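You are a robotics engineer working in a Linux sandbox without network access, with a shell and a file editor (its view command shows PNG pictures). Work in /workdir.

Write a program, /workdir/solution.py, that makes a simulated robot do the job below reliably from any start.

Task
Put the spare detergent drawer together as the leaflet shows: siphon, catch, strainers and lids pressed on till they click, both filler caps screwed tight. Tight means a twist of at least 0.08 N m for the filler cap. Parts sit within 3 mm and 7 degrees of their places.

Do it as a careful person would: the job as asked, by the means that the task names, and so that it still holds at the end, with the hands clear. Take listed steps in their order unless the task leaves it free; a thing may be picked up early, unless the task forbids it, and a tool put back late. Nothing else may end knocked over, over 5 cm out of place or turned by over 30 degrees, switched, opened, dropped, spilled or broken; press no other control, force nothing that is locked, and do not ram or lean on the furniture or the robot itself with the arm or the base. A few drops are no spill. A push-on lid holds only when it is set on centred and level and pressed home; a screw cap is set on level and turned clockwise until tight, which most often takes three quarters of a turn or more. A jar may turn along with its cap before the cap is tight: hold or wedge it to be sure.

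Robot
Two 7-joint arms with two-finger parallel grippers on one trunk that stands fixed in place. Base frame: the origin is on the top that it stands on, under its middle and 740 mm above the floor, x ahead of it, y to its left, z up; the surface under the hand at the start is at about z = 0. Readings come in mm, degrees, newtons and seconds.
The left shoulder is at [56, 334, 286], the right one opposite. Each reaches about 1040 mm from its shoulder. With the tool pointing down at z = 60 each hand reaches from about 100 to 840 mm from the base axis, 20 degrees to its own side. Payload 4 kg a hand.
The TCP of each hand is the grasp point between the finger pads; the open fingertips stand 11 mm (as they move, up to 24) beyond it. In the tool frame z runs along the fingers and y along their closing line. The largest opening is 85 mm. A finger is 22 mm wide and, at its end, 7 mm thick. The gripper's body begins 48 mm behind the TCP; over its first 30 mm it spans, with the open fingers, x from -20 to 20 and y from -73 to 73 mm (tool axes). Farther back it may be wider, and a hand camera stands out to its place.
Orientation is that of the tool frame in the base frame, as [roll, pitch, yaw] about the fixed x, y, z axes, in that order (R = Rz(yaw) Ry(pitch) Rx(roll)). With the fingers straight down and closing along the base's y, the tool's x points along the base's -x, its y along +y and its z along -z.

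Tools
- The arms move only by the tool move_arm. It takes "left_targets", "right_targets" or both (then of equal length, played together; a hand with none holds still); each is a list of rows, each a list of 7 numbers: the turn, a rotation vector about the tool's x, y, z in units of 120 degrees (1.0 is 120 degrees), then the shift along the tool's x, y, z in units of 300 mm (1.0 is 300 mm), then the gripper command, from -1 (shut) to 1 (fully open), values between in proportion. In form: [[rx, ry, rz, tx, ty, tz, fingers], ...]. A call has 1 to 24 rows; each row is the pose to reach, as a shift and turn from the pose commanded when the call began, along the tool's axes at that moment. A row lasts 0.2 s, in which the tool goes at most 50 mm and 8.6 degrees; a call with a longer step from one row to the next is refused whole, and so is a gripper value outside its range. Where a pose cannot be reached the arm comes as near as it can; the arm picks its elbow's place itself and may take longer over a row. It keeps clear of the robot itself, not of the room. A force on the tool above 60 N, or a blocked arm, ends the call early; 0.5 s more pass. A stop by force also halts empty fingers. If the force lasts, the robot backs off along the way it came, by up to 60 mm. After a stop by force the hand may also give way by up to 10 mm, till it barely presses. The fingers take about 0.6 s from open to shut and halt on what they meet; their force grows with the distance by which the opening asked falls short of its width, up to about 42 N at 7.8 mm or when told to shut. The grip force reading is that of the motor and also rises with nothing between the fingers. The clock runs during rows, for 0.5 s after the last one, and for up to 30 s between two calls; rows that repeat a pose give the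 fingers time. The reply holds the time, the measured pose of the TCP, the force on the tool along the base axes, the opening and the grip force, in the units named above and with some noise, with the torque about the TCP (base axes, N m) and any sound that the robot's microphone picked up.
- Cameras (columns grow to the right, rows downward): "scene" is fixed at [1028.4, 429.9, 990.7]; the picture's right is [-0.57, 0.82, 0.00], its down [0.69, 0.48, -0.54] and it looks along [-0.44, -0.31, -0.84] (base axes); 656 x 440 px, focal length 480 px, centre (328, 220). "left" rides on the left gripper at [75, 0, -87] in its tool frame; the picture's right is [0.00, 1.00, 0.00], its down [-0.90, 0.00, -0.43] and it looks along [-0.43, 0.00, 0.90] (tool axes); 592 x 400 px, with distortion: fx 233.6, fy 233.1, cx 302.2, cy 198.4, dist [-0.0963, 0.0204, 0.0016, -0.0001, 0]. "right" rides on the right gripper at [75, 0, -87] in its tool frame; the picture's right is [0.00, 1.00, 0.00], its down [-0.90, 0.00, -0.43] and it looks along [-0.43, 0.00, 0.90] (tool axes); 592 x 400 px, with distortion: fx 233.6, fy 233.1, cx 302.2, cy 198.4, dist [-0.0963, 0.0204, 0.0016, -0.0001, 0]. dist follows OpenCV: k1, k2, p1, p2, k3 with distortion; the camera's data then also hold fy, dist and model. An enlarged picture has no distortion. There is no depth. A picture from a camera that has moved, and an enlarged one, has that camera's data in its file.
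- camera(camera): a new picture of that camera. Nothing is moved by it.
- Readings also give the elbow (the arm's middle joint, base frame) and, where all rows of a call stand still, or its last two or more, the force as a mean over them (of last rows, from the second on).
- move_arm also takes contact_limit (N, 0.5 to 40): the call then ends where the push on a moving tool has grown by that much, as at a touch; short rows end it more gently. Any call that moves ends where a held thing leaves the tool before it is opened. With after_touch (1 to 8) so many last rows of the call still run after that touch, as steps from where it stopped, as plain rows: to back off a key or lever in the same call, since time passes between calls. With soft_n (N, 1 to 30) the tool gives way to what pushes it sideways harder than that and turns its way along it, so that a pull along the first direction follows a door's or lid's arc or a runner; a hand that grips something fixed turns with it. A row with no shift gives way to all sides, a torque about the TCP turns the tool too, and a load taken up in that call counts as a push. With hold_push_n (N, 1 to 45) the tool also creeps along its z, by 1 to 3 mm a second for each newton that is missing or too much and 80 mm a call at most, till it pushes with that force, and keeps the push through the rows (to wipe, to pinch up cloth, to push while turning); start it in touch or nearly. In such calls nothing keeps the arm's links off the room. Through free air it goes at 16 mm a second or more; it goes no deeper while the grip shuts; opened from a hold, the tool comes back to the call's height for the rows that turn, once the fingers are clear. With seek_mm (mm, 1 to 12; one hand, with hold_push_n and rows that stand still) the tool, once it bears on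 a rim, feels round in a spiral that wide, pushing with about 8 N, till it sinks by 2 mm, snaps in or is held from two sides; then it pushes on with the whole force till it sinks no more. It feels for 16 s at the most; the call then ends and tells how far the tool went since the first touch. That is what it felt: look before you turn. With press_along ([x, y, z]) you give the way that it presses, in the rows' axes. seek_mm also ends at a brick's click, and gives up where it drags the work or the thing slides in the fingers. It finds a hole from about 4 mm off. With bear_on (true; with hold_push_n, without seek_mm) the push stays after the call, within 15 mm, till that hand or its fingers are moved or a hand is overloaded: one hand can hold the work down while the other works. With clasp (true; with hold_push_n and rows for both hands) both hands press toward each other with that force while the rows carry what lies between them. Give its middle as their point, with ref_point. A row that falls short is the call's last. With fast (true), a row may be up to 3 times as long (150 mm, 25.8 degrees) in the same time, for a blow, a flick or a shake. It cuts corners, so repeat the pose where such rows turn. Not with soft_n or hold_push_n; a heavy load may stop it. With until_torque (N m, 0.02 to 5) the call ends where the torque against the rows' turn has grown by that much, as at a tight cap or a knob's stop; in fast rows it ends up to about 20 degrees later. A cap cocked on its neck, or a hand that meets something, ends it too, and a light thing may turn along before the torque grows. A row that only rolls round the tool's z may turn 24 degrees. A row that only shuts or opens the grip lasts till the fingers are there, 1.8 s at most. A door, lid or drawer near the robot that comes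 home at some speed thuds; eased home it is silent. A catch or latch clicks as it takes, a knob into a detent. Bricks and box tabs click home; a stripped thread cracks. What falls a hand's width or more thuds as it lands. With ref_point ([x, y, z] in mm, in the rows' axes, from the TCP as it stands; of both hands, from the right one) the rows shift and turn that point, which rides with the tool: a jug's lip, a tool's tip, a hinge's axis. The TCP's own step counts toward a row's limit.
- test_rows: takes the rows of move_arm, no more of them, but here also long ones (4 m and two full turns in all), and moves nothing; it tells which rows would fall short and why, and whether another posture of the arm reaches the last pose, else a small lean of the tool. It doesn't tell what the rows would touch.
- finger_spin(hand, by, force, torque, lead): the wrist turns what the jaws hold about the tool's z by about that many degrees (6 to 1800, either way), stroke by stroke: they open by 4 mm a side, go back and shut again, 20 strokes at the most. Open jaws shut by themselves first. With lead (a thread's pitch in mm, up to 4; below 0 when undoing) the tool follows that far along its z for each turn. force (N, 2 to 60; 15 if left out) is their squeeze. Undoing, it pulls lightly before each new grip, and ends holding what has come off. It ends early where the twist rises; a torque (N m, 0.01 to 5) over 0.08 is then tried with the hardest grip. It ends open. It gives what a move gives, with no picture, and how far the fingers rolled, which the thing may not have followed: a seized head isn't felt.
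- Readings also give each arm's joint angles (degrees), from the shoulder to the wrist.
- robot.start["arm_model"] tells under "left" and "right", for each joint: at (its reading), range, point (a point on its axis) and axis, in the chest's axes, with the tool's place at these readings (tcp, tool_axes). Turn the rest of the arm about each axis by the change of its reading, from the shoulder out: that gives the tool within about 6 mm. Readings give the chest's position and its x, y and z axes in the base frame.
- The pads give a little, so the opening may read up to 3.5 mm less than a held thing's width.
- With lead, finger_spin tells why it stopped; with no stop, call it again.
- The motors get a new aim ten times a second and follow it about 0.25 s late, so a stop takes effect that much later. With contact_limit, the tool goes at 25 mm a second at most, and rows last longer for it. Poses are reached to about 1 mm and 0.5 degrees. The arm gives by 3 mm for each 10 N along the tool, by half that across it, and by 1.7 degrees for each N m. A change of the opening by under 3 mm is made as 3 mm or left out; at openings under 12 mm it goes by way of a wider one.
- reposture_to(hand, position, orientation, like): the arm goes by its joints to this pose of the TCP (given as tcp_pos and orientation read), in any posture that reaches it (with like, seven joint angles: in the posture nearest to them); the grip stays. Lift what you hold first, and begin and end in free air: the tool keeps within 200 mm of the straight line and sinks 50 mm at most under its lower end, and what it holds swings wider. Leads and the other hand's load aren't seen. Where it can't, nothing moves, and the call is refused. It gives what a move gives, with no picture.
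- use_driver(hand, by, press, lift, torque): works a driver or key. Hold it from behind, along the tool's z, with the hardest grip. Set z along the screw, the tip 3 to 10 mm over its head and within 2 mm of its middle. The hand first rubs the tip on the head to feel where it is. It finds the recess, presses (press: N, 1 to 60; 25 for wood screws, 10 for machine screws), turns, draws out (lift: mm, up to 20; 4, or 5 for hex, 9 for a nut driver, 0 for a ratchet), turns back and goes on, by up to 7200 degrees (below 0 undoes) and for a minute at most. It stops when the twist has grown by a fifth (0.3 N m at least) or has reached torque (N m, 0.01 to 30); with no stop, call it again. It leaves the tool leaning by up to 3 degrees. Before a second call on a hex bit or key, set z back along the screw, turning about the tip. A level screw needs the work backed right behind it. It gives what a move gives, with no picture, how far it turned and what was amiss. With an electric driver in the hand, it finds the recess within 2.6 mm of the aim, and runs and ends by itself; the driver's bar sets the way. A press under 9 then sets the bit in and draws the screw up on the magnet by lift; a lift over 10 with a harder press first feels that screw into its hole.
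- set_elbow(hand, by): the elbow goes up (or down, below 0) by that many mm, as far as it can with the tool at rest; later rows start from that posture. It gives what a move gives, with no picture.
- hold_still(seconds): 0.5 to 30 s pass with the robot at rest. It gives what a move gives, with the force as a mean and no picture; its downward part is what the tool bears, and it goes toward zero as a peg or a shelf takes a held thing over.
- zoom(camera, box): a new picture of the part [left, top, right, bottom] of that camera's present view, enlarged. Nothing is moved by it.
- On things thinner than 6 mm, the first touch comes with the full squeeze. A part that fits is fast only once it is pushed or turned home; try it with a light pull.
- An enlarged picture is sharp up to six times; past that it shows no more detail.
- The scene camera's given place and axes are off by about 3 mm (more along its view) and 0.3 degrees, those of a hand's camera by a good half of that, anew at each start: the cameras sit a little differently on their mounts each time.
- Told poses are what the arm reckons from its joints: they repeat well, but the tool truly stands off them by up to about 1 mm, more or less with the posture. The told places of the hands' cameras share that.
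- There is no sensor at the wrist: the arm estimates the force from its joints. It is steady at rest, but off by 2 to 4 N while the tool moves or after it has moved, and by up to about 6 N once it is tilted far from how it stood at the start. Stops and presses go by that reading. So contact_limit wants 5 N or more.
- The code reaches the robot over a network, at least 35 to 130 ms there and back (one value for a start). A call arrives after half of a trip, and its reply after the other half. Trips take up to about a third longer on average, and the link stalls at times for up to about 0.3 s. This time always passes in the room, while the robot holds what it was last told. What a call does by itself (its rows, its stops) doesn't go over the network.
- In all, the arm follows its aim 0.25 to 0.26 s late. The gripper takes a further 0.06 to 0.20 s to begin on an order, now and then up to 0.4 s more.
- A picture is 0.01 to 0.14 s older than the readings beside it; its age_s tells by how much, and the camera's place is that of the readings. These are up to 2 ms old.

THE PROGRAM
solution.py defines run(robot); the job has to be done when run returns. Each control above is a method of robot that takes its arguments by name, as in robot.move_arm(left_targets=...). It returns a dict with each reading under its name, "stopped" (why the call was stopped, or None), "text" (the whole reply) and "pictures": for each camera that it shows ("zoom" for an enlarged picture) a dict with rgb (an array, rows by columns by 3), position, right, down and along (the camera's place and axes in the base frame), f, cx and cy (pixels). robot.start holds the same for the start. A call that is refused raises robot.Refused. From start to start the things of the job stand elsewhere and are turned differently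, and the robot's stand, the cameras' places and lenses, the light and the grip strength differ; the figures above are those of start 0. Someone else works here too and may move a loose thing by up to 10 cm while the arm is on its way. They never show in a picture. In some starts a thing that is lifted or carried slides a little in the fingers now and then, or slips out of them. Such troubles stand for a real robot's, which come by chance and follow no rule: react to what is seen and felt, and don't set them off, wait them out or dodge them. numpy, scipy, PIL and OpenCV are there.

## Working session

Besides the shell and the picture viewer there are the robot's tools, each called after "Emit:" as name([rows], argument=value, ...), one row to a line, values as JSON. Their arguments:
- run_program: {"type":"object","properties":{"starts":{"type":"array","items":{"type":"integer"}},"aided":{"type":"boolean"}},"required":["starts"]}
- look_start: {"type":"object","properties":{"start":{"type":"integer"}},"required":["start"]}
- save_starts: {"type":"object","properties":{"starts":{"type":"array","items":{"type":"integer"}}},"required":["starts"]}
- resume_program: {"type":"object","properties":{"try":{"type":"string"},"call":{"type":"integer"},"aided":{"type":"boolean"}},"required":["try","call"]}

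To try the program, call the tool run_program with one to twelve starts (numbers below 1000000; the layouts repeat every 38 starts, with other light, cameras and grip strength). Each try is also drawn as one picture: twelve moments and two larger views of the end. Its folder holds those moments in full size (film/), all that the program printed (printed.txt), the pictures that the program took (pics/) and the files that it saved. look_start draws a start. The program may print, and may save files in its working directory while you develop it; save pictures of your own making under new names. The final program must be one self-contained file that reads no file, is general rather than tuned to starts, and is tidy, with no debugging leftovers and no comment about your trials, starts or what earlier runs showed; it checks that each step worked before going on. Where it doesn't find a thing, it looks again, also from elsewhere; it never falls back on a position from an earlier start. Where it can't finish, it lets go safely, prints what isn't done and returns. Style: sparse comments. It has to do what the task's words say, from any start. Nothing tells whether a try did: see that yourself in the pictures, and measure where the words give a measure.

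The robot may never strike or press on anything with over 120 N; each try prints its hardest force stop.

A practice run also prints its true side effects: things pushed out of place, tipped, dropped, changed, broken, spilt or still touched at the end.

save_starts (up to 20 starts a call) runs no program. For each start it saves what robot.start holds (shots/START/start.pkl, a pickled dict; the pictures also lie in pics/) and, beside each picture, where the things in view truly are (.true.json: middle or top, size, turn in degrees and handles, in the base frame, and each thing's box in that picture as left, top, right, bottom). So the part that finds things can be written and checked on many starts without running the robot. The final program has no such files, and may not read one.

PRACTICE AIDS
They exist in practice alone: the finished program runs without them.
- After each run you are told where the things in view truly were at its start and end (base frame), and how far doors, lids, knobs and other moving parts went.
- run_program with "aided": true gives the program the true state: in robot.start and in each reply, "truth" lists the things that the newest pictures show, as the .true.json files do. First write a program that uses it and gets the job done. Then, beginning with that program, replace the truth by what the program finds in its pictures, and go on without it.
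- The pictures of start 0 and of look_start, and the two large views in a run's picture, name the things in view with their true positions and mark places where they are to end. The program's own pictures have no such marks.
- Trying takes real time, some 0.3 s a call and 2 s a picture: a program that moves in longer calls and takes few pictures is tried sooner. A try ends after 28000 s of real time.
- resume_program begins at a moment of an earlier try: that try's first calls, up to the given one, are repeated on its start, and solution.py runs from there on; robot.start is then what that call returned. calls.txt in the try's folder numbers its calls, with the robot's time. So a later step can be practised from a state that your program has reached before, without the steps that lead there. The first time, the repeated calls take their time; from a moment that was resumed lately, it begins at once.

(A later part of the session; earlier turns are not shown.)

```bash
cd /workdir && export OPENBLAS_NUM_THREADS=1 && python3 - <<'E'
exec(open('/workdir/dev/sub.py').read())
sub('src/b_parts.py',"        self.fast, self.trust, self.mishaps = False, 0.0, 0\n","        self.fast, self.tumbled, self.trust, self.mishaps = False, False, 0.0, 0\n")
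sub('src/e_hand.py','''    def push(self, force, rows=7''','''    def approach(self, T):
        """A move toward or among things, which ends if it meets one."""
        self.move(T, 20, contact_limit=18)

    def push(self, force, rows=7''')
sub('src/g_search.py','''def sightings(kind, views, masks, ways=1, most=8):
    """Poses on the table at which the views show a kind's colour in its outline, the clearest first."""''','''def sightings(kind, views, masks, ways=1, most=8, level=0.0):
    """Poses on a level at which the views show a kind's colour in its outline, the clearest first."""''',
"    spots = table_grid(1.3 * depth)\n","    spots = table_grid(1.3 * depth) + level * Z\n")
sub('src/h_sight.py','''        found = self.measure(thing, views, prior, start, **options)
        found.worth''','''        found = self.measure(thing, views, prior, start, **options)
        for lean in (2, 9) * thing.tumbled:
            leaning = self.measure(thing, views, spread((shift, shift, lean), 1.5 * lean), start)
            if leaning.score > found.score + 0.06 and lowest(thing.shape.boxes.at(leaning.T))[0] > -6:
                found = leaning
        found = self.reversed_fit(thing, found, views) or found
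        found.worth''',
'''    def identify(self''','''    def reversed_fit(self, thing, found, views):
        """A fit the other way round, if a thing's mouth is not at the end where it was thought to be."""
        kind, flipped = thing.kind, found.T @ thing.kind.flip
        if kind.mouth is None or found.score < 0.35:
            return None
        own, other = (hollowness(kind, T, views[0], self.room.screens([thing])) for T in (found.T, flipped))
        if own < 0.1 or other > (0.15 if thing.tumbled else 0.35):
            turned = self.measure(thing, views, spread(0.5, 0.3), flipped)
            if own < 0.1 or turned.score > found.score - 0.08:
                return turned
        return None

    def identify(self''',
'''    def scan(self, hand, whole, things, ways=1):''','''    def guesses(self, thing, whole, mask):
        """Poses at which a view may show a thing; one that has tumbled may lie in any way, and on other things."""
        if not thing.tumbled:
            return sightings(thing.kind, [whole], [mask])
        mask = uncovered(whole, self.room.screens([t for t in self.things if t.kind.tint is not thing.kind.tint]))
        poses = sightings(thing.kind, [whole], [mask], len(thing.kind.rests), 10)
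        raised = [T for level in (25, 45, 66) for T in sightings(thing.kind, [whole], [mask], len(thing.kind.rests), 4, level)]
        return poses + [T for T in raised if thing.shape.boxes.at(T).gap(self.room.obstacles(clutter=False))[0] < 12]

    def scan(self, hand, whole, things):''',
'''            for kind, thing in {thing.kind: thing for thing in group}.items():
                guesses += [(thing, T) for T in sightings(kind, [whole], [mask], ways)]''','''            for thing in {thing.kind: thing for thing in group}.values():
                guesses += [(thing, T) for T in self.guesses(thing, whole, mask)]''',
"def search(self, wanted, centre, radius, heights, ways=1, views=()):","def search(self, wanted, centre, radius, heights, views=()):",
'''            views.append(self.look_round(hand, ways if attempt < 8 else 9))
''','''            for thing in wanted:
                thing.tumbled |= attempt > 7 and not thing.known
            views.append(self.look_round(hand))
''',
"def look_round(self, hand, ways=1):","def look_round(self, hand):",
"+ doubtful, ways)","+ doubtful)",
'''            raise Trouble(f'the {part.name} does not sit in the fingers as it should')
        part.put(found.T, hand)
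''','''            raise Trouble(f'the {part.name} does not sit in the fingers as it should')
        self.note_hold(part, found, views)

    def note_hold(self, part, found, views):
        turned = self.reversed_fit(part, found, views)
        part.put((turned or found).T, part.base)
        if turned:
            part.gripped = part.local
            raise Trouble(f'the {part.name} is the other way round')
''')
sub('src/i_job.py','''    unslid = None  # where the drawer stood before it was slid

''','',
"        hand.move(tool(self.free_height(hand, tool(), rise)), 20)\n        found = self.identify","        height = self.free_height(hand, tool(), rise)\n        hand.approach(tool(height))\n        found = self.identify",
'''        hand.move(tool(hand.aim[2, 3] - tool()[2, 3]))
''','''        if not hand.is_at(tool(height), 15):
            return self.rise(hand)
        hand.approach(tool(height))
''',
'''                    second.move(tool(distance), 20)
                found = self.measure(part, [second.look(around(part.shape, part.T, 8))], spread(1.2, 0.7))
''','''                    second.approach(tool(distance))
                views = [second.look(around(part.shape, part.T, 8))]
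                found = self.measure(part, views, spread(1.2, 0.7))
''',
"                part.put(found.T, first)\n","                self.note_hold(part, found, views)\n",
"        hand.move(tool(self.free_height(hand, tool(), give.rise[0]) + 10), 20)\n","        hand.approach(tool(self.free_height(hand, tool(), give.rise[0]) + 10))\n",
"                hand.move(tool(self.free_height(hand, tool(), rise)), 20)\n","                hand.approach(tool(self.free_height(hand, tool(), rise)))\n",
"            hand.move(shifted(tool(part.entry + 2.5), spot), 6)\n","            hand.move(shifted(tool(part.entry + 2.5), spot), 6, **({} if attempt else {'contact_limit': 18}))\n",
"        hand.move(shifted(over, 10 * Z), 10)\n","        hand.approach(shifted(over, 10 * Z))\n",
"        part.fast = True\n","        part.fast, part.tumbled = True, False\n",
'''                    self.search([part], part.last_seen * (1, 1, 0), 130, (200, 330), 9)
''','''                    part.tumbled = True
                    self.search([part], part.last_seen * (1, 1, 0), 130, (200, 330))
''',
'''        start = self.unslid = now if self.unslid is None else self.unslid
''','',
'''(20, 38), range(-18, 19, 9)):''','''(20, 40, 65, 90), range(-27, 28, 9)):''',
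'''            way = np.array([twisted(start, share * twist, start[:3, 3]) for share in (0.5, 1)])
            room = np.linalg.norm((apply(way[1], seats)[:, None] - shoulders)[..., :2], axis=-1).min()
            choices.append((0.1 * by + 0.2 * abs(swing) - min(room, 258), way))
''','''            way = np.array([twisted(now, share * twist, now[:3, 3]) for share in (0.35, 0.7, 1)])
            radii = np.linalg.norm((apply(way[-1], seats)[:, None] - shoulders)[..., :2], axis=-1)
            room = np.minimum(radii - 245, 715 - radii).max(1).min()
            if drawer.boxes.at(way).gap(obstacles).min() > 2:
                choices.append((0.15 * by + 0.2 * abs(swing) - min(room, 13), way[-1]))
''',
'''        obstacles = self.room.obstacles(*built)
        for _, way in sorted(choices, key=lambda choice: choice[0])[:60]:
            if drawer.boxes.at(way).gap(obstacles).min() > 2:
                tray.put(way[1])
                good = all(Planner(self.room, part).can_seat() for part in waiting)
                tray.put(now)
                if good:
                    return way[1]
''','''        for _, T in sorted(choices, key=lambda choice: choice[0])[:40]:
            tray.put(T)
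            good = all(Planner(self.room, part).can_seat() for part in waiting)
            tray.put(now)
            if good:
                return T
''',
"        shoulders, choices = np.array([hand.arm.shoulder for hand in self.hands]), []\n","        shoulders, obstacles, choices = np.array([hand.arm.shoulder for hand in self.hands]), self.room.obstacles(*built), []\n")
E
python3 dev/build.py; cat > /tmp/a.py <<'E'
exec(open('/workdir/dev/off.py').read())
for n in (95,128,522,534):
    job=state(f'runs/036_start142/state{n:04d}.pkl'); part=job.parts[10]; t=time.time()
    print(n,job.tray.T[:3,3],np.degrees(np.arctan2(job.tray.T[1,0],job.tray.T[0,0])))
    try: T=job.better_place([p for p in job.parts if not p.fast])
    except Trouble: continue
    print('  target',T[:3,3],np.degrees(np.arctan2(T[1,0],T[0,0])),time.time()-t)
    job.tray.put(T); print('  ',[np.linalg.norm((part.home[:3,3]-h.arm.shoulder)[:2]) for h in job.hands])
E
python3 /tmp/a.py
```

```text
95 [ 278.8 -337.3    0. ] -93.61312140704312
  target [ 309.5 -363.     0. ] -84.61312140704312 4.361117839813232
   [np.float64(785.5269463570885), np.float64(245.95665207889644)]
128 [ 277.8 -339.4   -0. ] -93.66657471224467
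  target [ 308.5 -365.1   -0. ] -84.66657471224467 4.15968132019043
   [np.float64(787.125220810914), np.float64(245.72877364178586)]
522 [ 277.8 -344.1    0.3] -97.46440906079432
  target [ 270.9 -304.7    0.3] -106.46440906079432 1.4682765007019043
   [np.float64(702.0639017826569), np.float64(170.79200791029567)]
534 [ 307.9 -319.9   -0.3] -114.06761116457426
  target [ 311.4 -300.2   -0.3] -114.06761116457426 1.4116249084472656
   [np.float64(701.3821688355599), np.float64(204.47864835692545)]
```

```bash
cd /workdir && diff -rq src /tmp/src_036b; grep -n "approach\|tumbled" src/*.py | cut -c1-140; awk 'length>125{print FILENAME": "FNR}' src/*.py
```

```text
Files src/b_parts.py and /tmp/src_036b/b_parts.py differ
Files src/e_hand.py and /tmp/src_036b/e_hand.py differ
Files src/g_search.py and /tmp/src_036b/g_search.py differ
Files src/h_sight.py and /tmp/src_036b/h_sight.py differ
Files src/i_job.py and /tmp/src_036b/i_job.py differ
src/b_parts.py:238:        self.fast, self.tumbled, self.trust, self.mishaps = False, False, 0.0, 0
src/e_hand.py:78:    def approach(self, T):
src/h_sight.py:85:        if own < 0.1 or other > (0.15 if thing.tumbled else 0.35):
src/h_sight.py:96:        for lean in (2, 9) * thing.tumbled:
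src/h_sight.py:140:        """Poses at which a view may show a thing; one that has tumbled may lie in any way, and on other things."""
src/h_sight.py:141:        if not thing.tumbled:
src/h_sight.py:221:                thing.tumbled |= attempt > 7 and not thing.known
src/i_job.py:51:        hand.approach(tool(height))
src/i_job.py:58:        hand.approach(tool(height))
src/i_job.py:78:                    second.approach(tool(distance))
src/i_job.py:100:        hand.approach(tool(self.free_height(hand, tool(), give.rise[0]) + 10))
src/i_job.py:146:        hand.approach(shifted(over, 10 * Z))
src/i_job.py:191:                hand.approach(tool(self.free_height(hand, tool(), rise)))
src/i_job.py:216:        part.fast, part.tumbled = True, False
src/i_job.py:288:                    part.tumbled = True
src/h_sight.py: 145
```

```bash
cd /workdir && cat dev/e12.py; python3 -c "
import sys; sys.path.insert(0,'.')
from lay import things
print([t['name'] for t in things(22)])"
```

```text
def run(robot):
    job=restore(robot,STATE)
    h=job.hands[0]; p=job.parts[1]
    r=job.robot.hold_still(seconds=0.5)
    job.robot.camera(camera='left'); job.robot.camera(camera='scene')
    for n,t in _TRUTH.items():
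        if 'catch' in n or 'tray' in n: print(n,{k:v for k,v in t[0].items() if k not in('box','name')})
    print('est',p.middle,Rotation.from_matrix(p.T[:3,:3]).as_euler('xyz',degrees=True),'tray',job.tray.middle,job.tray.T[:3,3],Rotation.from_matrix(job.tray.T[:3,:3]).as_euler('xyz',degrees=True))
    print('hand',h.T, 'eye',(h.T@CAMERA@h.mount)[:3,3], 'mount',h.mount[:3,3])
['detergent drawer tray', 'powder flap', 'drawer front', 'detergent tank', 'softener tank', 'siphon cap', 'release catch', 'strainer', 'detergent tank lid', 'filler cap', 'strainer', 'softener tank lid', 'filler cap', 'catch block', 'leaflet', 'dish brush']
```

```bash
cd /workdir && export OPENBLAS_NUM_THREADS=1 && python3 - <<'E'
exec(open('/workdir/dev/sub.py').read())
sub('src/h_sight.py','''        poses = sightings(thing.kind, [whole], [mask], len(thing.kind.rests), 10)
        raised = [T for level in (25, 45, 66) for T in sightings(thing.kind, [whole], [mask], len(thing.kind.rests), 4, level)]
        return poses + [T for T in raised if thing.shape.boxes.at(T).gap(self.room.obstacles(clutter=False))[0] < 12]
''','''        spot = functools.partial(sightings, thing.kind, [whole], [mask], len(thing.kind.rests))
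        raised, others = [T for level in (25, 45, 66) for T in spot(4, level)], self.room.obstacles(clutter=False)
        return spot(10) + [T for T in raised if thing.shape.boxes.at(T).gap(others)[0] < 12]
''')
E
cat > dev/e15.py <<'E'
# stress: every part is let fall once, a little way from where it was lifted
_rng=np.random.default_rng(); _DROPPED=set(); _FAR=(0,130)
_swing=Hand.swing
def swing(self,goal,*a):
    p=self.load
    if p and p not in _DROPPED:
        _DROPPED.add(p); d=(self.arm.forward(goal)[2][0,:3,3]-self.T[:3,3]); d[2]=max(d[2],0); by=min(max(_rng.uniform(-30,_FAR[1]),1),np.linalg.norm(d))
        rows=self.rows(shifted(self.aim,unit(d)*(by+40)),25,2); k=max(len(rows)-5,0)
        for r in rows[k:]: r[6]=min((self.opening+8)/42.5-1,1)
        log('DROP',p.name,'from',p.middle,'by',round(by))
        self.call('move_arm',**{self.name+'_targets':rows}); self.feel(self.T)
        raise Trouble('still held')
    return _swing(self,goal,*a)
Hand.swing=swing
_sg=Spy.__getattr__; _ALL={}
def sg(self,name):
    f=_sg(self,name)
    def g(**k):
        r=f(**k)
        if r.get('truth') and name=='zoom': _ALL[_CALLS[0]]=r['truth']
        return r
    return g
Spy.__getattr__=sg
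def truth_near(p,at):
    key=p.name.split(' of ')[0].replace(' lid',' tank lid')
    for n in sorted(_ALL)[::-1][:30]:
        c=[t for t in _ALL[n] if t['name']==key and np.linalg.norm(np.array(t['centre'])-at)<(400 if ' of ' not in p.name else 120)]
        if c: return min(c,key=lambda t:np.linalg.norm(np.array(t['centre'])-at))
_take=Job.take
def take(self,p,leg):
    if p.tumbled:
        t=truth_near(p,p.middle); log('  LIES',p.name[:12],p.middle,'tilt %.0f'%np.degrees(np.arccos(np.clip(p.T[2,2],-1,1))),'TRUE',t and (t['centre'],t['tilt'],t['foot_top_z']))
    return _take(self,p,leg)
Job.take=take
def run(robot):
    job=Job(robot); res=''
    try:
        job.survey()
        for p in job.parts:
            if p.parent is not job.tray and not p.parent.fast: res+='-'; continue
            try: job.bring(p); res+='+'
            except Trouble as e:
                t=truth_near(p,p.middle if p.known else p.last_seen); res+='F'
                log('FAIL',p.name,e,'TRUE',t and (t['centre'],t['tilt'],t['foot_top_z'])); job.withdraw()
    except Exception: log(traceback.format_exc()[-900:]); print('CRASH')
    pickle.dump(_ALL,open('truth.pkl','wb')); log('cpu',time.process_time()); print(res)
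E
python3 dev/build.py && timeout 560 python3 dev/fake.py 22 dev/spy.py dev/e9.py slip3 2>&1 | tail -5; grep -v "fit\|cont=\|hold=" /tmp/f22/log.txt | cut -c1-130 | head -30
```

```text
   SLIP release catch
Stopped: the siphon cap does not get to its place.
Not done: siphon cap, detergent tank, softener tank, strainer of the detergent tank, strainer of the softener tank, detergent lid, softener lid, filler cap of the detergent lid, filler cap of the softener lid, drawer front.
22 time 444 cpu 112 not in: ['siphon cap', 'detergent tank', 'softener tank', 'strainer of the detergent tank', 'strainer of the softener tank', 'detergent lid', 'softener lid', 'filler cap of the detergent lid', 'filler cap of the softener lid', 'drawer front']
   0.0 #0 survey
   5.7    scan left block:0.69 powder flap:0.63 release cat:0.50 detergent t:0.98 softener ta:0.96 strainer of:0.36 strainer of:0.
   7.1    scan right siphon cap:0.81 softener li:0.56 filler cap :0.63 strainer of:+0.49 d=[0. 0. 0.] a=0 strainer of:+0.46 d=[-0.
   7.1 #49 search
   7.1 #49 take powder flap cost 3 left
  16.4    scan left powder flap:+0.50 d=[ 0.3 -0.2 -0. ] a=0
  21.8 #62 insert powder flap
  37.7 #80 take release catch cost 10 left
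  46.1    scan left release cat:+0.48 d=[-0.2  0.4  0. ] a=2
  51.5 #94 insert release catch
  54.4   #95 reposture_to the held thing left the tool 
  54.4   TROUBLE the release catch has slipped from the left hand
  54.4 #95 recover release catch
  54.4 #95 search
  58.1    scan left release cat:0.59
  58.1 #103 take release catch cost 10 right
  64.6    scan right release cat:+0.79 d=[ 3.2 -1.6  2.1] a=4
  70.0 #119 insert release catch
  95.6 #144 press right
  99.4   #146 move_arm  {'heard': 'snap'}
 102.7 #151 take siphon cap cost 14 right
 108.7    scan right siphon cap:+0.69 d=[ 1.6 -0.8  0.1] a=180
 108.7 #155 take siphon cap cost 13 left
 108.7 #155 make_way right
 123.6    scan left siphon cap:+0.71 d=[-1.6  0.8  0.1] a=180
 123.6 #161 take siphon cap cost 14 right
 123.6 #161 make_way left
 132.4    scan right siphon cap:+0.70 d=[ 1.7 -0.8  0.1] a=180
 132.4 #167 take siphon cap cost 13 left
 132.4 #167 make_way right
```

```bash
cd /workdir && export OPENBLAS_NUM_THREADS=1 && python3 - <<'E'
exec(open('/workdir/dev/sub.py').read())
sub('dev/fake.py',"        for h in s.H.values(): items+=","        items+=[(HOLE[round(t.shape.high[2])],t.T,(25,25,25)) for t in s.all if t.kind.turns>4]\n        for h in s.H.values(): items+=",
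"def faces(solid):","HOLE={n:Shape([lathe([(d,-.3),(d,1)])],step=50) for n,d in((60,10.3),(48,8.3),(16,25.5))}\ndef faces(solid):")
E
timeout 570 python3 dev/fake.py 22 dev/spy.py dev/e15.py 2>&1 | tail -8; grep "DROP\|LIES\|FAIL\|TROUBLE\|Error" /tmp/f22/log.txt | cut -c1-130 | head -40
```

```text
  21.8 DROP powder flap from [567.4 311.2 132.1] by 1
  23.8   TROUBLE the powder flap has slipped from the left hand
  27.1   LIES powder flap [526.4 310.4  11.6] tilt 95 TRUE None
  61.7   LIES powder flap [180.   0.  32.] tilt 0 TRUE None
  96.7 DROP release catch from [266.4 350.  109.1] by 1
  98.7   TROUBLE the release catch has slipped from the left hand
 106.5   LIES release catc [293.9 354.9  13.5] tilt 87 TRUE None
 121.4   TROUBLE reposture_to was refused: no way 11
 165.2 DROP siphon cap from [ 241.  -363.5  110.9] by 75
 167.8   TROUBLE the siphon cap has slipped from the right hand
 172.2   LIES siphon cap [ 313.4 -276.8   31.6] tilt 180 TRUE None
 194.2   LIES siphon cap [ 120. -140.   30.] tilt 180 TRUE None
 207.8   LIES siphon cap [ 120. -140.   30.] tilt 180 TRUE None
 221.3   LIES siphon cap [ 120. -140.   30.] tilt 180 TRUE None
 234.8   LIES siphon cap [ 120. -140.   30.] tilt 180 TRUE None
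 248.3   LIES siphon cap [ 120. -140.   30.] tilt 180 TRUE None
 261.8   LIES siphon cap [ 120. -140.   30.] tilt 180 TRUE None
 275.4   LIES siphon cap [ 120. -140.   30.] tilt 180 TRUE None
 288.9   LIES siphon cap [ 120. -140.   30.] tilt 180 TRUE None
 302.4   LIES siphon cap [ 120. -140.   30.] tilt 180 TRUE None
 315.9   LIES siphon cap [ 120. -140.   30.] tilt 180 TRUE None
 329.5   LIES siphon cap [ 120. -140.   30.] tilt 180 TRUE None
 343.0   LIES siphon cap [ 120. -140.   30.] tilt 180 TRUE None
 356.5   LIES siphon cap [ 120. -140.   30.] tilt 180 TRUE None
 370.0   LIES siphon cap [ 120. -140.   30.] tilt 180 TRUE None
 383.6   LIES siphon cap [ 120. -140.   30.] tilt 180 TRUE None
 397.1   LIES siphon cap [ 120. -140.   30.] tilt 180 TRUE None
 410.6   LIES siphon cap [ 120. -140.   30.] tilt 180 TRUE None
 424.1   LIES siphon cap [ 120. -140.   30.] tilt 180 TRUE None
```

```bash
cd /workdir && export OPENBLAS_NUM_THREADS=1 && cat > dev/rests.py <<'E'
# planner test: every part in every rest at random free spots; python3 dev/rests.py RUN [names]
exec(open('/workdir/dev/off.py').read())
import re
r=glob.glob(f'runs/{sys.argv[1]}')[0]; rng=np.random.default_rng(1); log=lambda *a:None
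firsts={}
for l in open(r+'/log.txt'):
    if m:=re.match(r' *[\d.]+ #(\d+) take (.*?) cost',l): firsts.setdefault(m[2],int(m[1]))
def chain(job,part):
    s=''
    for k in range(9):
        try: leg=Planner(job.room,part).next_leg()
        except Trouble as e: return s+' X '+str(e)[:12]
        if part.base is None:
            t=leg.take; part.put(part.T@t.turn[leg.index]); t.hand.T=part.T@t.grasps.poses[leg.index]; t.hand.opening=t.grasps.widths[leg.index]; part.put(part.T,t.hand); s+='t'
        elif leg.meeting:
            m,a=leg.meeting,part.base; a.T=m.giving; a.other.T=part.T@m.grasp; a.other.opening=m.width; part.put(part.T,a.other); s+='h'
        elif leg.target is not None: part.put(leg.target); s+='d'
        else: return s+'I'
    return s+' X'
for name,n in firsts.items():
    if 'softener' in name or len(sys.argv)>2 and not any(a in name for a in sys.argv[2:]): continue
    job=state(f'{r}/state{n:04d}.pkl'); part=next(p for p in job.parts if p.name==name)
    for w,rest in enumerate(part.kind.rests):
        res=[]; t0=time.time()
        for k in range(4):
            while True:
                T=pose(turn(Z,rng.uniform(0,360)),np.r_[rng.uniform((150,-500),(600,500)),0])@rest
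                if part.shape.boxes.at(T).gap(job.room.obstacles(part),60.)[0]>35 and job.room.wall_gap(part.shape.boxes.at(T),False)>60: break
            part.put(T); res.append(chain(job,part))
        print(name[:13],w,rest[2,:3].round(1),res,round(time.time()-t0),flush=True)
E
(timeout 560 python3 dev/rests.py 036_start117 flap catch siphon front > /tmp/r1.txt 2>&1 &  timeout 560 python3 dev/rests.py 036_start117 tank lid > /tmp/r2.txt 2>&1; wait); cat /tmp/r1.txt /tmp/r2.txt
```

```text
powder flap 0 [0. 0. 1.] ['tI', 'tI', 'tI', 'tI'] 4
powder flap 1 [-0.   1.  -0.1] ['tI', 'tdtI', 'tdtI', 'tdtI'] 19
release catch 0 [0. 1. 0.] ['thI', 'tI', 'thI', 'thI'] 4
release catch 1 [1. 0. 0.] ['thI', 'thI', 'tdthI', 'tdthI'] 14
release catch 2 [-0.  0. -1.] ['tdtdtdtdt X', 'tdtdtdtdt X', 'tdtdtdtdt X', 'tdtdtdtdt X'] 129
release catch 3 [-0.   0.9  0.3] ['tI', 'tI', 'tI', 'tI'] 2
release catch 4 [ 0.9 -0.   0.4] ['tdtI', 'tI', 'tdtI', 'tI'] 19
siphon cap 0 [0. 1. 0.] ['thI', 'tI', 'thI', 'thI'] 11
siphon cap 1 [0. 0. 1.] ['tI', 'tI', 'tI', 'tI'] 9
detergent tan 0 [0. 0. 1.] ['tI', 'tI', 'tI', 'tI'] 4
detergent tan 1 [1. 0. 0.] ['thI', 'thI', 'thI', 'thI'] 5
detergent tan 2 [-0.  0. -1.] [' X there is no ', ' X there is no ', 'thI', ' X there is no '] 5
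strainer of t 0 [0. 1. 0.] ['thI', 'thI', 'thI', 'thI'] 8
strainer of t 1 [0. 0. 1.] ['tI', 'tI', 'tI', 'tI'] 7
```

```bash
cd /workdir && export OPENBLAS_NUM_THREADS=1 && cat > /tmp/a.py <<'E'
exec(open('/workdir/dev/off.py').read())
import re,collections
r='runs/036_start117'; firsts={}
for l in open(r+'/log.txt'):
    if m:=re.match(r' *[\d.]+ #(\d+) take (.*?) cost',l): firsts.setdefault(m[2],int(m[1]))
for name,w in(('siphon cap',2),('release catch',2),('detergent tank',2),('filler cap of the detergent lid',1),('detergent lid',1)):
    job=state(f'{r}/state{firsts[name]:04d}.pkl'); part=next(p for p in job.parts if p.name==name)
    part.put(pose(part.T[:3,:3] if part.T[2,2]>.9 else None,part.middle*(1,1,0))@part.kind.rests[w]); P=Planner(job.room,part); takes=P.at_rest(part.T)
    print(name,len(part.kind.grasps.costs),[np.isfinite(t.cost).sum() for t in takes],[np.isfinite(s.cost).sum() for s in P.seats.values()])
    by=collections.defaultdict(list)
    for take in takes:
        seat=P.seats[take.hand.other]; turns=part.kind.symmetries[::max(1,part.kind.turns//4)]
        for j in np.flatnonzero(np.isfinite(seat.cost)):
            for i in np.flatnonzero(np.isfinite(take.cost)):
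                G=turns@seat.grasps.poses[j]; gap=gripper_boxes(seat.grasps.widths[j]).at(G).gap(gripper_boxes(take.grasps.widths[i]).at(take.grasps.poses[i]))
                for k in np.flatnonzero(gap>1.5): by[int(round(np.degrees(np.arccos(np.clip(G[k,:3,2]@take.grasps.poses[i][:3,2],-1,1)))/15)*15)].append((take.cost[i]+seat.cost[j]+1.5*seat.grasps.costs[j],take,i,G[k],seat.grasps.widths[j]))
    for a in sorted(by):
        L=sorted(by[a],key=lambda p:p[0]); t=time.time(); print('  ',a,len(L),round(L[0][0],1),[int(P.meeting(*p[1:]) is not None) for p in L[:6]],round(time.time()-t,1),flush=True)
E
timeout 560 python3 /tmp/a.py
```

```text
siphon cap 98 [np.int64(23), np.int64(21)] [np.int64(24), np.int64(24)]
   75 6 13.8 [1, 1, 1, 1, 1, 1] 1.9
   90 52 10.3 [1, 1, 1, 1, 1, 1] 1.5
   105 152 8.9 [1, 1, 1, 1, 1, 1] 1.1
   120 500 7.4 [1, 1, 1, 1, 1, 1] 0.8
   135 1044 6.5 [1, 1, 1, 1, 1, 1] 0.5
   150 956 6.4 [1, 1, 1, 1, 1, 1] 0.3
   165 712 5.9 [0, 0, 0, 0, 0, 0] 0.2
   180 304 5.5 [0, 0, 0, 0, 0, 0] 0.0
release catch 122 [np.int64(17), np.int64(8)] [np.int64(32), np.int64(32)]
   75 4 14.5 [1, 1, 1, 1] 1.4
   90 6 12.8 [1, 1, 1, 1, 1, 1] 1.6
   105 12 11.5 [1, 1, 1, 1, 1, 1] 1.2
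   120 24 10.4 [1, 1, 1, 1, 1, 1] 0.8
   135 36 10.6 [1, 1, 1, 1, 1, 1] 0.4
   150 38 8.9 [1, 1, 1, 1, 1, 1] 0.3
   165 38 7.6 [1, 0, 1, 0, 0, 1] 0.1
   180 16 6.5 [0, 0, 0, 0, 0, 0] 0.0
detergent tank 102 [np.int64(30), np.int64(30)] [np.int64(42), np.int64(42)]
   105 288 8.6 [1, 1, 1, 1, 1, 1] 1.1
   120 576 7.5 [1, 1, 1, 1, 1, 1] 0.8
   135 864 6.4 [1, 1, 1, 1, 1, 1] 0.5
   150 1152 5.4 [1, 1, 1, 1, 1, 1] 0.3
   165 1440 5.1 [0, 0, 0, 0, 0, 0] 0.2
   180 720 4.8 [0, 0, 0, 0, 0, 0] 0.0
filler cap of the detergent lid 54 [np.int64(16), np.int64(16)] [np.int64(2), np.int64(2)]
   120 16 10.7 [1, 1, 1, 1, 1, 1] 0.8
   135 32 9.3 [1, 1, 1, 1, 1, 1] 0.5
   150 32 8.6 [1, 1, 1, 1, 1, 1] 0.3
   165 32 8.2 [0, 0, 0, 0, 0, 0] 0.2
   180 16 7.4 [0, 0, 0, 0, 0, 0] 0.0
detergent lid 136 [np.int64(16), np.int64(26)] [np.int64(56), np.int64(56)]
   105 160 19.0 [1, 1, 1, 1, 1, 1] 1.1
   120 368 16.6 [1, 1, 1, 1, 1, 1] 0.7
   135 896 14.8 [1, 1, 1, 1, 1, 1] 0.5
   150 1104 12.9 [1, 1, 1, 1, 1, 1] 0.3
   165 1216 10.5 [0, 0, 1, 1, 0, 0] 0.2
   180 184 9.7 [0, 0, 0, 0, 0, 0] 0.0
```

```bash
cd /workdir && export OPENBLAS_NUM_THREADS=1 && python3 - <<'E'
exec(open('/workdir/dev/sub.py').read())
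between('src/f_plan.py','    def pairs(self, take):','    def meeting(self','''    def pairs(self, take):
        """Grasps for the two hands that leave each other room and do not quite face each other."""
        seat, turns = self.seats[take.hand.other], self.part.kind.symmetries
        turns = turns[::max(1, len(turns) // 4)]
        second = seat.cost + 1.5 * seat.grasps.costs + self.whims
        best = cheapest(second, 24)
        for width in np.unique(seat.grasps.widths[best]):
            rows = best[seat.grasps.widths[best] == width]
            grasps = (turns @ seat.grasps.poses[rows, None]).reshape(-1, 4, 4)
            for i in cheapest(take.cost, 24):
                own = take.grasps.poses[i]
                gap = gripper_boxes(width).at(grasps).gap(gripper_boxes(take.grasps.widths[i]).at(own))
                facing = np.degrees(np.arccos(np.clip(grasps[:, :3, 2] @ own[:3, 2], -1, 1)))
                cost = np.repeat(second[rows], len(turns)) + 3 * np.exp(-gap / 4) + 0.1 * np.maximum(facing - 125, 0)
                for k in np.flatnonzero((gap > 1.5) & (facing < 153)):
                    yield self.HANDOVER + take.cost[i] + cost[k], take, i, grasps[k], width

''')
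sub('src/f_plan.py','''class Offers:''','''def cheapest(costs, count):
    order = np.argsort(costs)[:count]
    return order[np.isfinite(costs[order])]


class Offers:''',
"        for k in np.argsort(cost)[:60]:\n","        for k in cheapest(cost, 60):\n",
"            if np.isfinite(cost[k]) and min(apart,","            if min(apart,")
E
(timeout 560 python3 dev/rests.py 036_start117 flap catch siphon front > /tmp/r1.txt 2>&1 &  timeout 560 python3 dev/rests.py 036_start117 tank lid > /tmp/r2.txt 2>&1; wait); cat /tmp/r1.txt /tmp/r2.txt
```

```text
powder flap 0 [0. 0. 1.] ['tI', 'tI', 'tI', 'tI'] 2
powder flap 1 [-0.   1.  -0.1] ['tI', 'tdtI', 'tdtI', 'tdtI'] 13
release catch 0 [0. 1. 0.] ['thI', 'tI', 'thI', 'thI'] 3
release catch 1 [1. 0. 0.] ['thI', 'thI', 'tdthI', 'tdthI'] 11
release catch 2 [-0.  0. -1.] ['thI', 'tdthI', 'thI', 'thI'] 8
release catch 3 [-0.   0.9  0.3] ['tI', 'tI', 'tI', 'tI'] 1
release catch 4 [ 0.9 -0.   0.4] ['tdtI', 'tI', 'tdtI', 'tI'] 12
siphon cap 0 [0. 1. 0.] ['thI', 'tI', 'thI', 'thI'] 10
siphon cap 1 [0. 0. 1.] ['tI', 'tI', 'tI', 'tI'] 9
siphon cap 2 [-0.  0. -1.] ['thI', 'thI', 'thI', 'thI'] 11
drawer front 0 [0. 0. 1.] ['tI', 'tI', 'tI', 'tI'] 1
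drawer front 1 [-0.   1.  -0.2] [' X neither hand', ' X neither hand', ' X neither hand', ' X neither hand'] 0
drawer front 2 [-0. -1.  0.] ['thI', 'thI', 'thI', 'thI'] 3
detergent tan 0 [0. 0. 1.] ['tI', 'tI', 'tI', 'tI'] 3
detergent tan 1 [1. 0. 0.] ['thI', 'thI', 'thI', 'thI'] 4
detergent tan 2 [-0.  0. -1.] ['thI', 'thI', 'thI', 'thI'] 5
strainer of t 0 [0. 1. 0.] ['thI', 'thI', 'thI', 'thI'] 7
strainer of t 1 [0. 0. 1.] ['tI', 'tI', 'tI', 'tI'] 5
strainer of t 2 [-0.  0. -1.] ['thI', 'thI', 'thI', 'thI'] 6
detergent lid 0 [0. 0. 1.] ['tI', 'tI', 'tI', 'tI'] 3
detergent lid 1 [-0.  0. -1.] ['thI', 'thI', 'thI', 'thI'] 3
detergent lid 2 [ 0.7  0.  -0.8] [' X neither hand', ' X neither hand', ' X neither hand', ' X neither hand'] 1
filler cap of 0 [0. 0. 1.] ['tI', 'tI', 'tI', 'tI'] 2
filler cap of 1 [-0.  0. -1.] ['thI', 'thI', 'thI', 'thI'] 3
filler cap of 2 [0. 1. 0.] ['thI', 'thI', 'tdthI', 'thI'] 8
```

```bash
cd /workdir && export OPENBLAS_NUM_THREADS=1 && python3 - <<'E'
exec(open('/workdir/dev/sub.py').read())
sub('src/b_parts.py',"(plate, X, -Z, (-15,), places, 1, 30)])","(plate, X, -Z, (-15,), places, 1, 30),\n        (((8, 21), 130, (0, 10.5)), Z, X, (10,), places[1:], 5, 0)])",
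"(edges, Z, Y, (-11,), (0, -28, 28), 2, 30)","(edges, Z, Y, (-11, -7), (0, -28, 28), 2, 30)")
E
(timeout 560 python3 dev/rests.py 036_start117 front > /tmp/r1.txt 2>&1 &  timeout 560 python3 dev/rests.py 036_start117 "nt lid" > /tmp/r2.txt 2>&1; wait); cat /tmp/r1.txt /tmp/r2.txt; python3 dev/build.py dev/spy.py dev/e15.py; cp -r src /tmp/src_037
```

```text
drawer front 0 [0. 0. 1.] ['tI', 'tI', 'tI', 'tI'] 1
drawer front 1 [-0.   1.  -0.2] ['thI', 'thI', 'thI', 'thI'] 3
drawer front 2 [-0. -1.  0.] ['thI', 'thI', 'thI', 'thI'] 3
detergent lid 0 [0. 0. 1.] ['tI', 'tI', 'tI', 'tI'] 3
detergent lid 1 [-0.  0. -1.] ['thI', 'thI', 'thI', 'thI'] 3
detergent lid 2 [ 0.7  0.  -0.8] [' X neither hand', ' X neither hand', ' X neither hand', 'thI'] 2
filler cap of 0 [0. 0. 1.] ['tI', 'tdtI', 'tI', 'tI'] 5
filler cap of 1 [-0.  0. -1.] ['thI', 'thI', 'thI', 'thI'] 3
filler cap of 2 [0. 1. 0.] ['tdtI', 'thI', 'tdtI', 'thI'] 16
```

```bash
cd /workdir && export OPENBLAS_NUM_THREADS=1 && sed -i 's/places\[1:\], 5, 0)\])/places[1:], 5, 30)])/' src/b_parts.py && timeout 560 python3 dev/rests.py 036_start117 "nt lid" | head -3; python3 dev/build.py dev/spy.py dev/e15.py; cp -r src/. /tmp/src_037
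```

```text
detergent lid 0 [0. 0. 1.] ['tI', 'tI', 'tI', 'tI'] 3
detergent lid 1 [-0.  0. -1.] ['thI', 'thI', 'thI', 'thI'] 3
detergent lid 2 [ 0.7  0.  -0.8] [' X neither hand', 'thI', ' X neither hand', 'thI'] 3
Traceback (most recent call last):
  File "/workdir/dev/rests.py", line 30, in <module>
    print(name[:13],w,rest[2,:3].round(1),res,round(time.time()-t0),flush=True)
    ~~~~~^^^^^^^^^^^^^^^^^^^^^^^^^^^^^^^^^^^^^^^^^^^^^^^^^^^^^^^^^^^^^^^^^^^^^^
BrokenPipeError: [Errno 32] Broken pipe
Exception ignored on flushing sys.stdout:
BrokenPipeError: [Errno 32] Broken pipe
```

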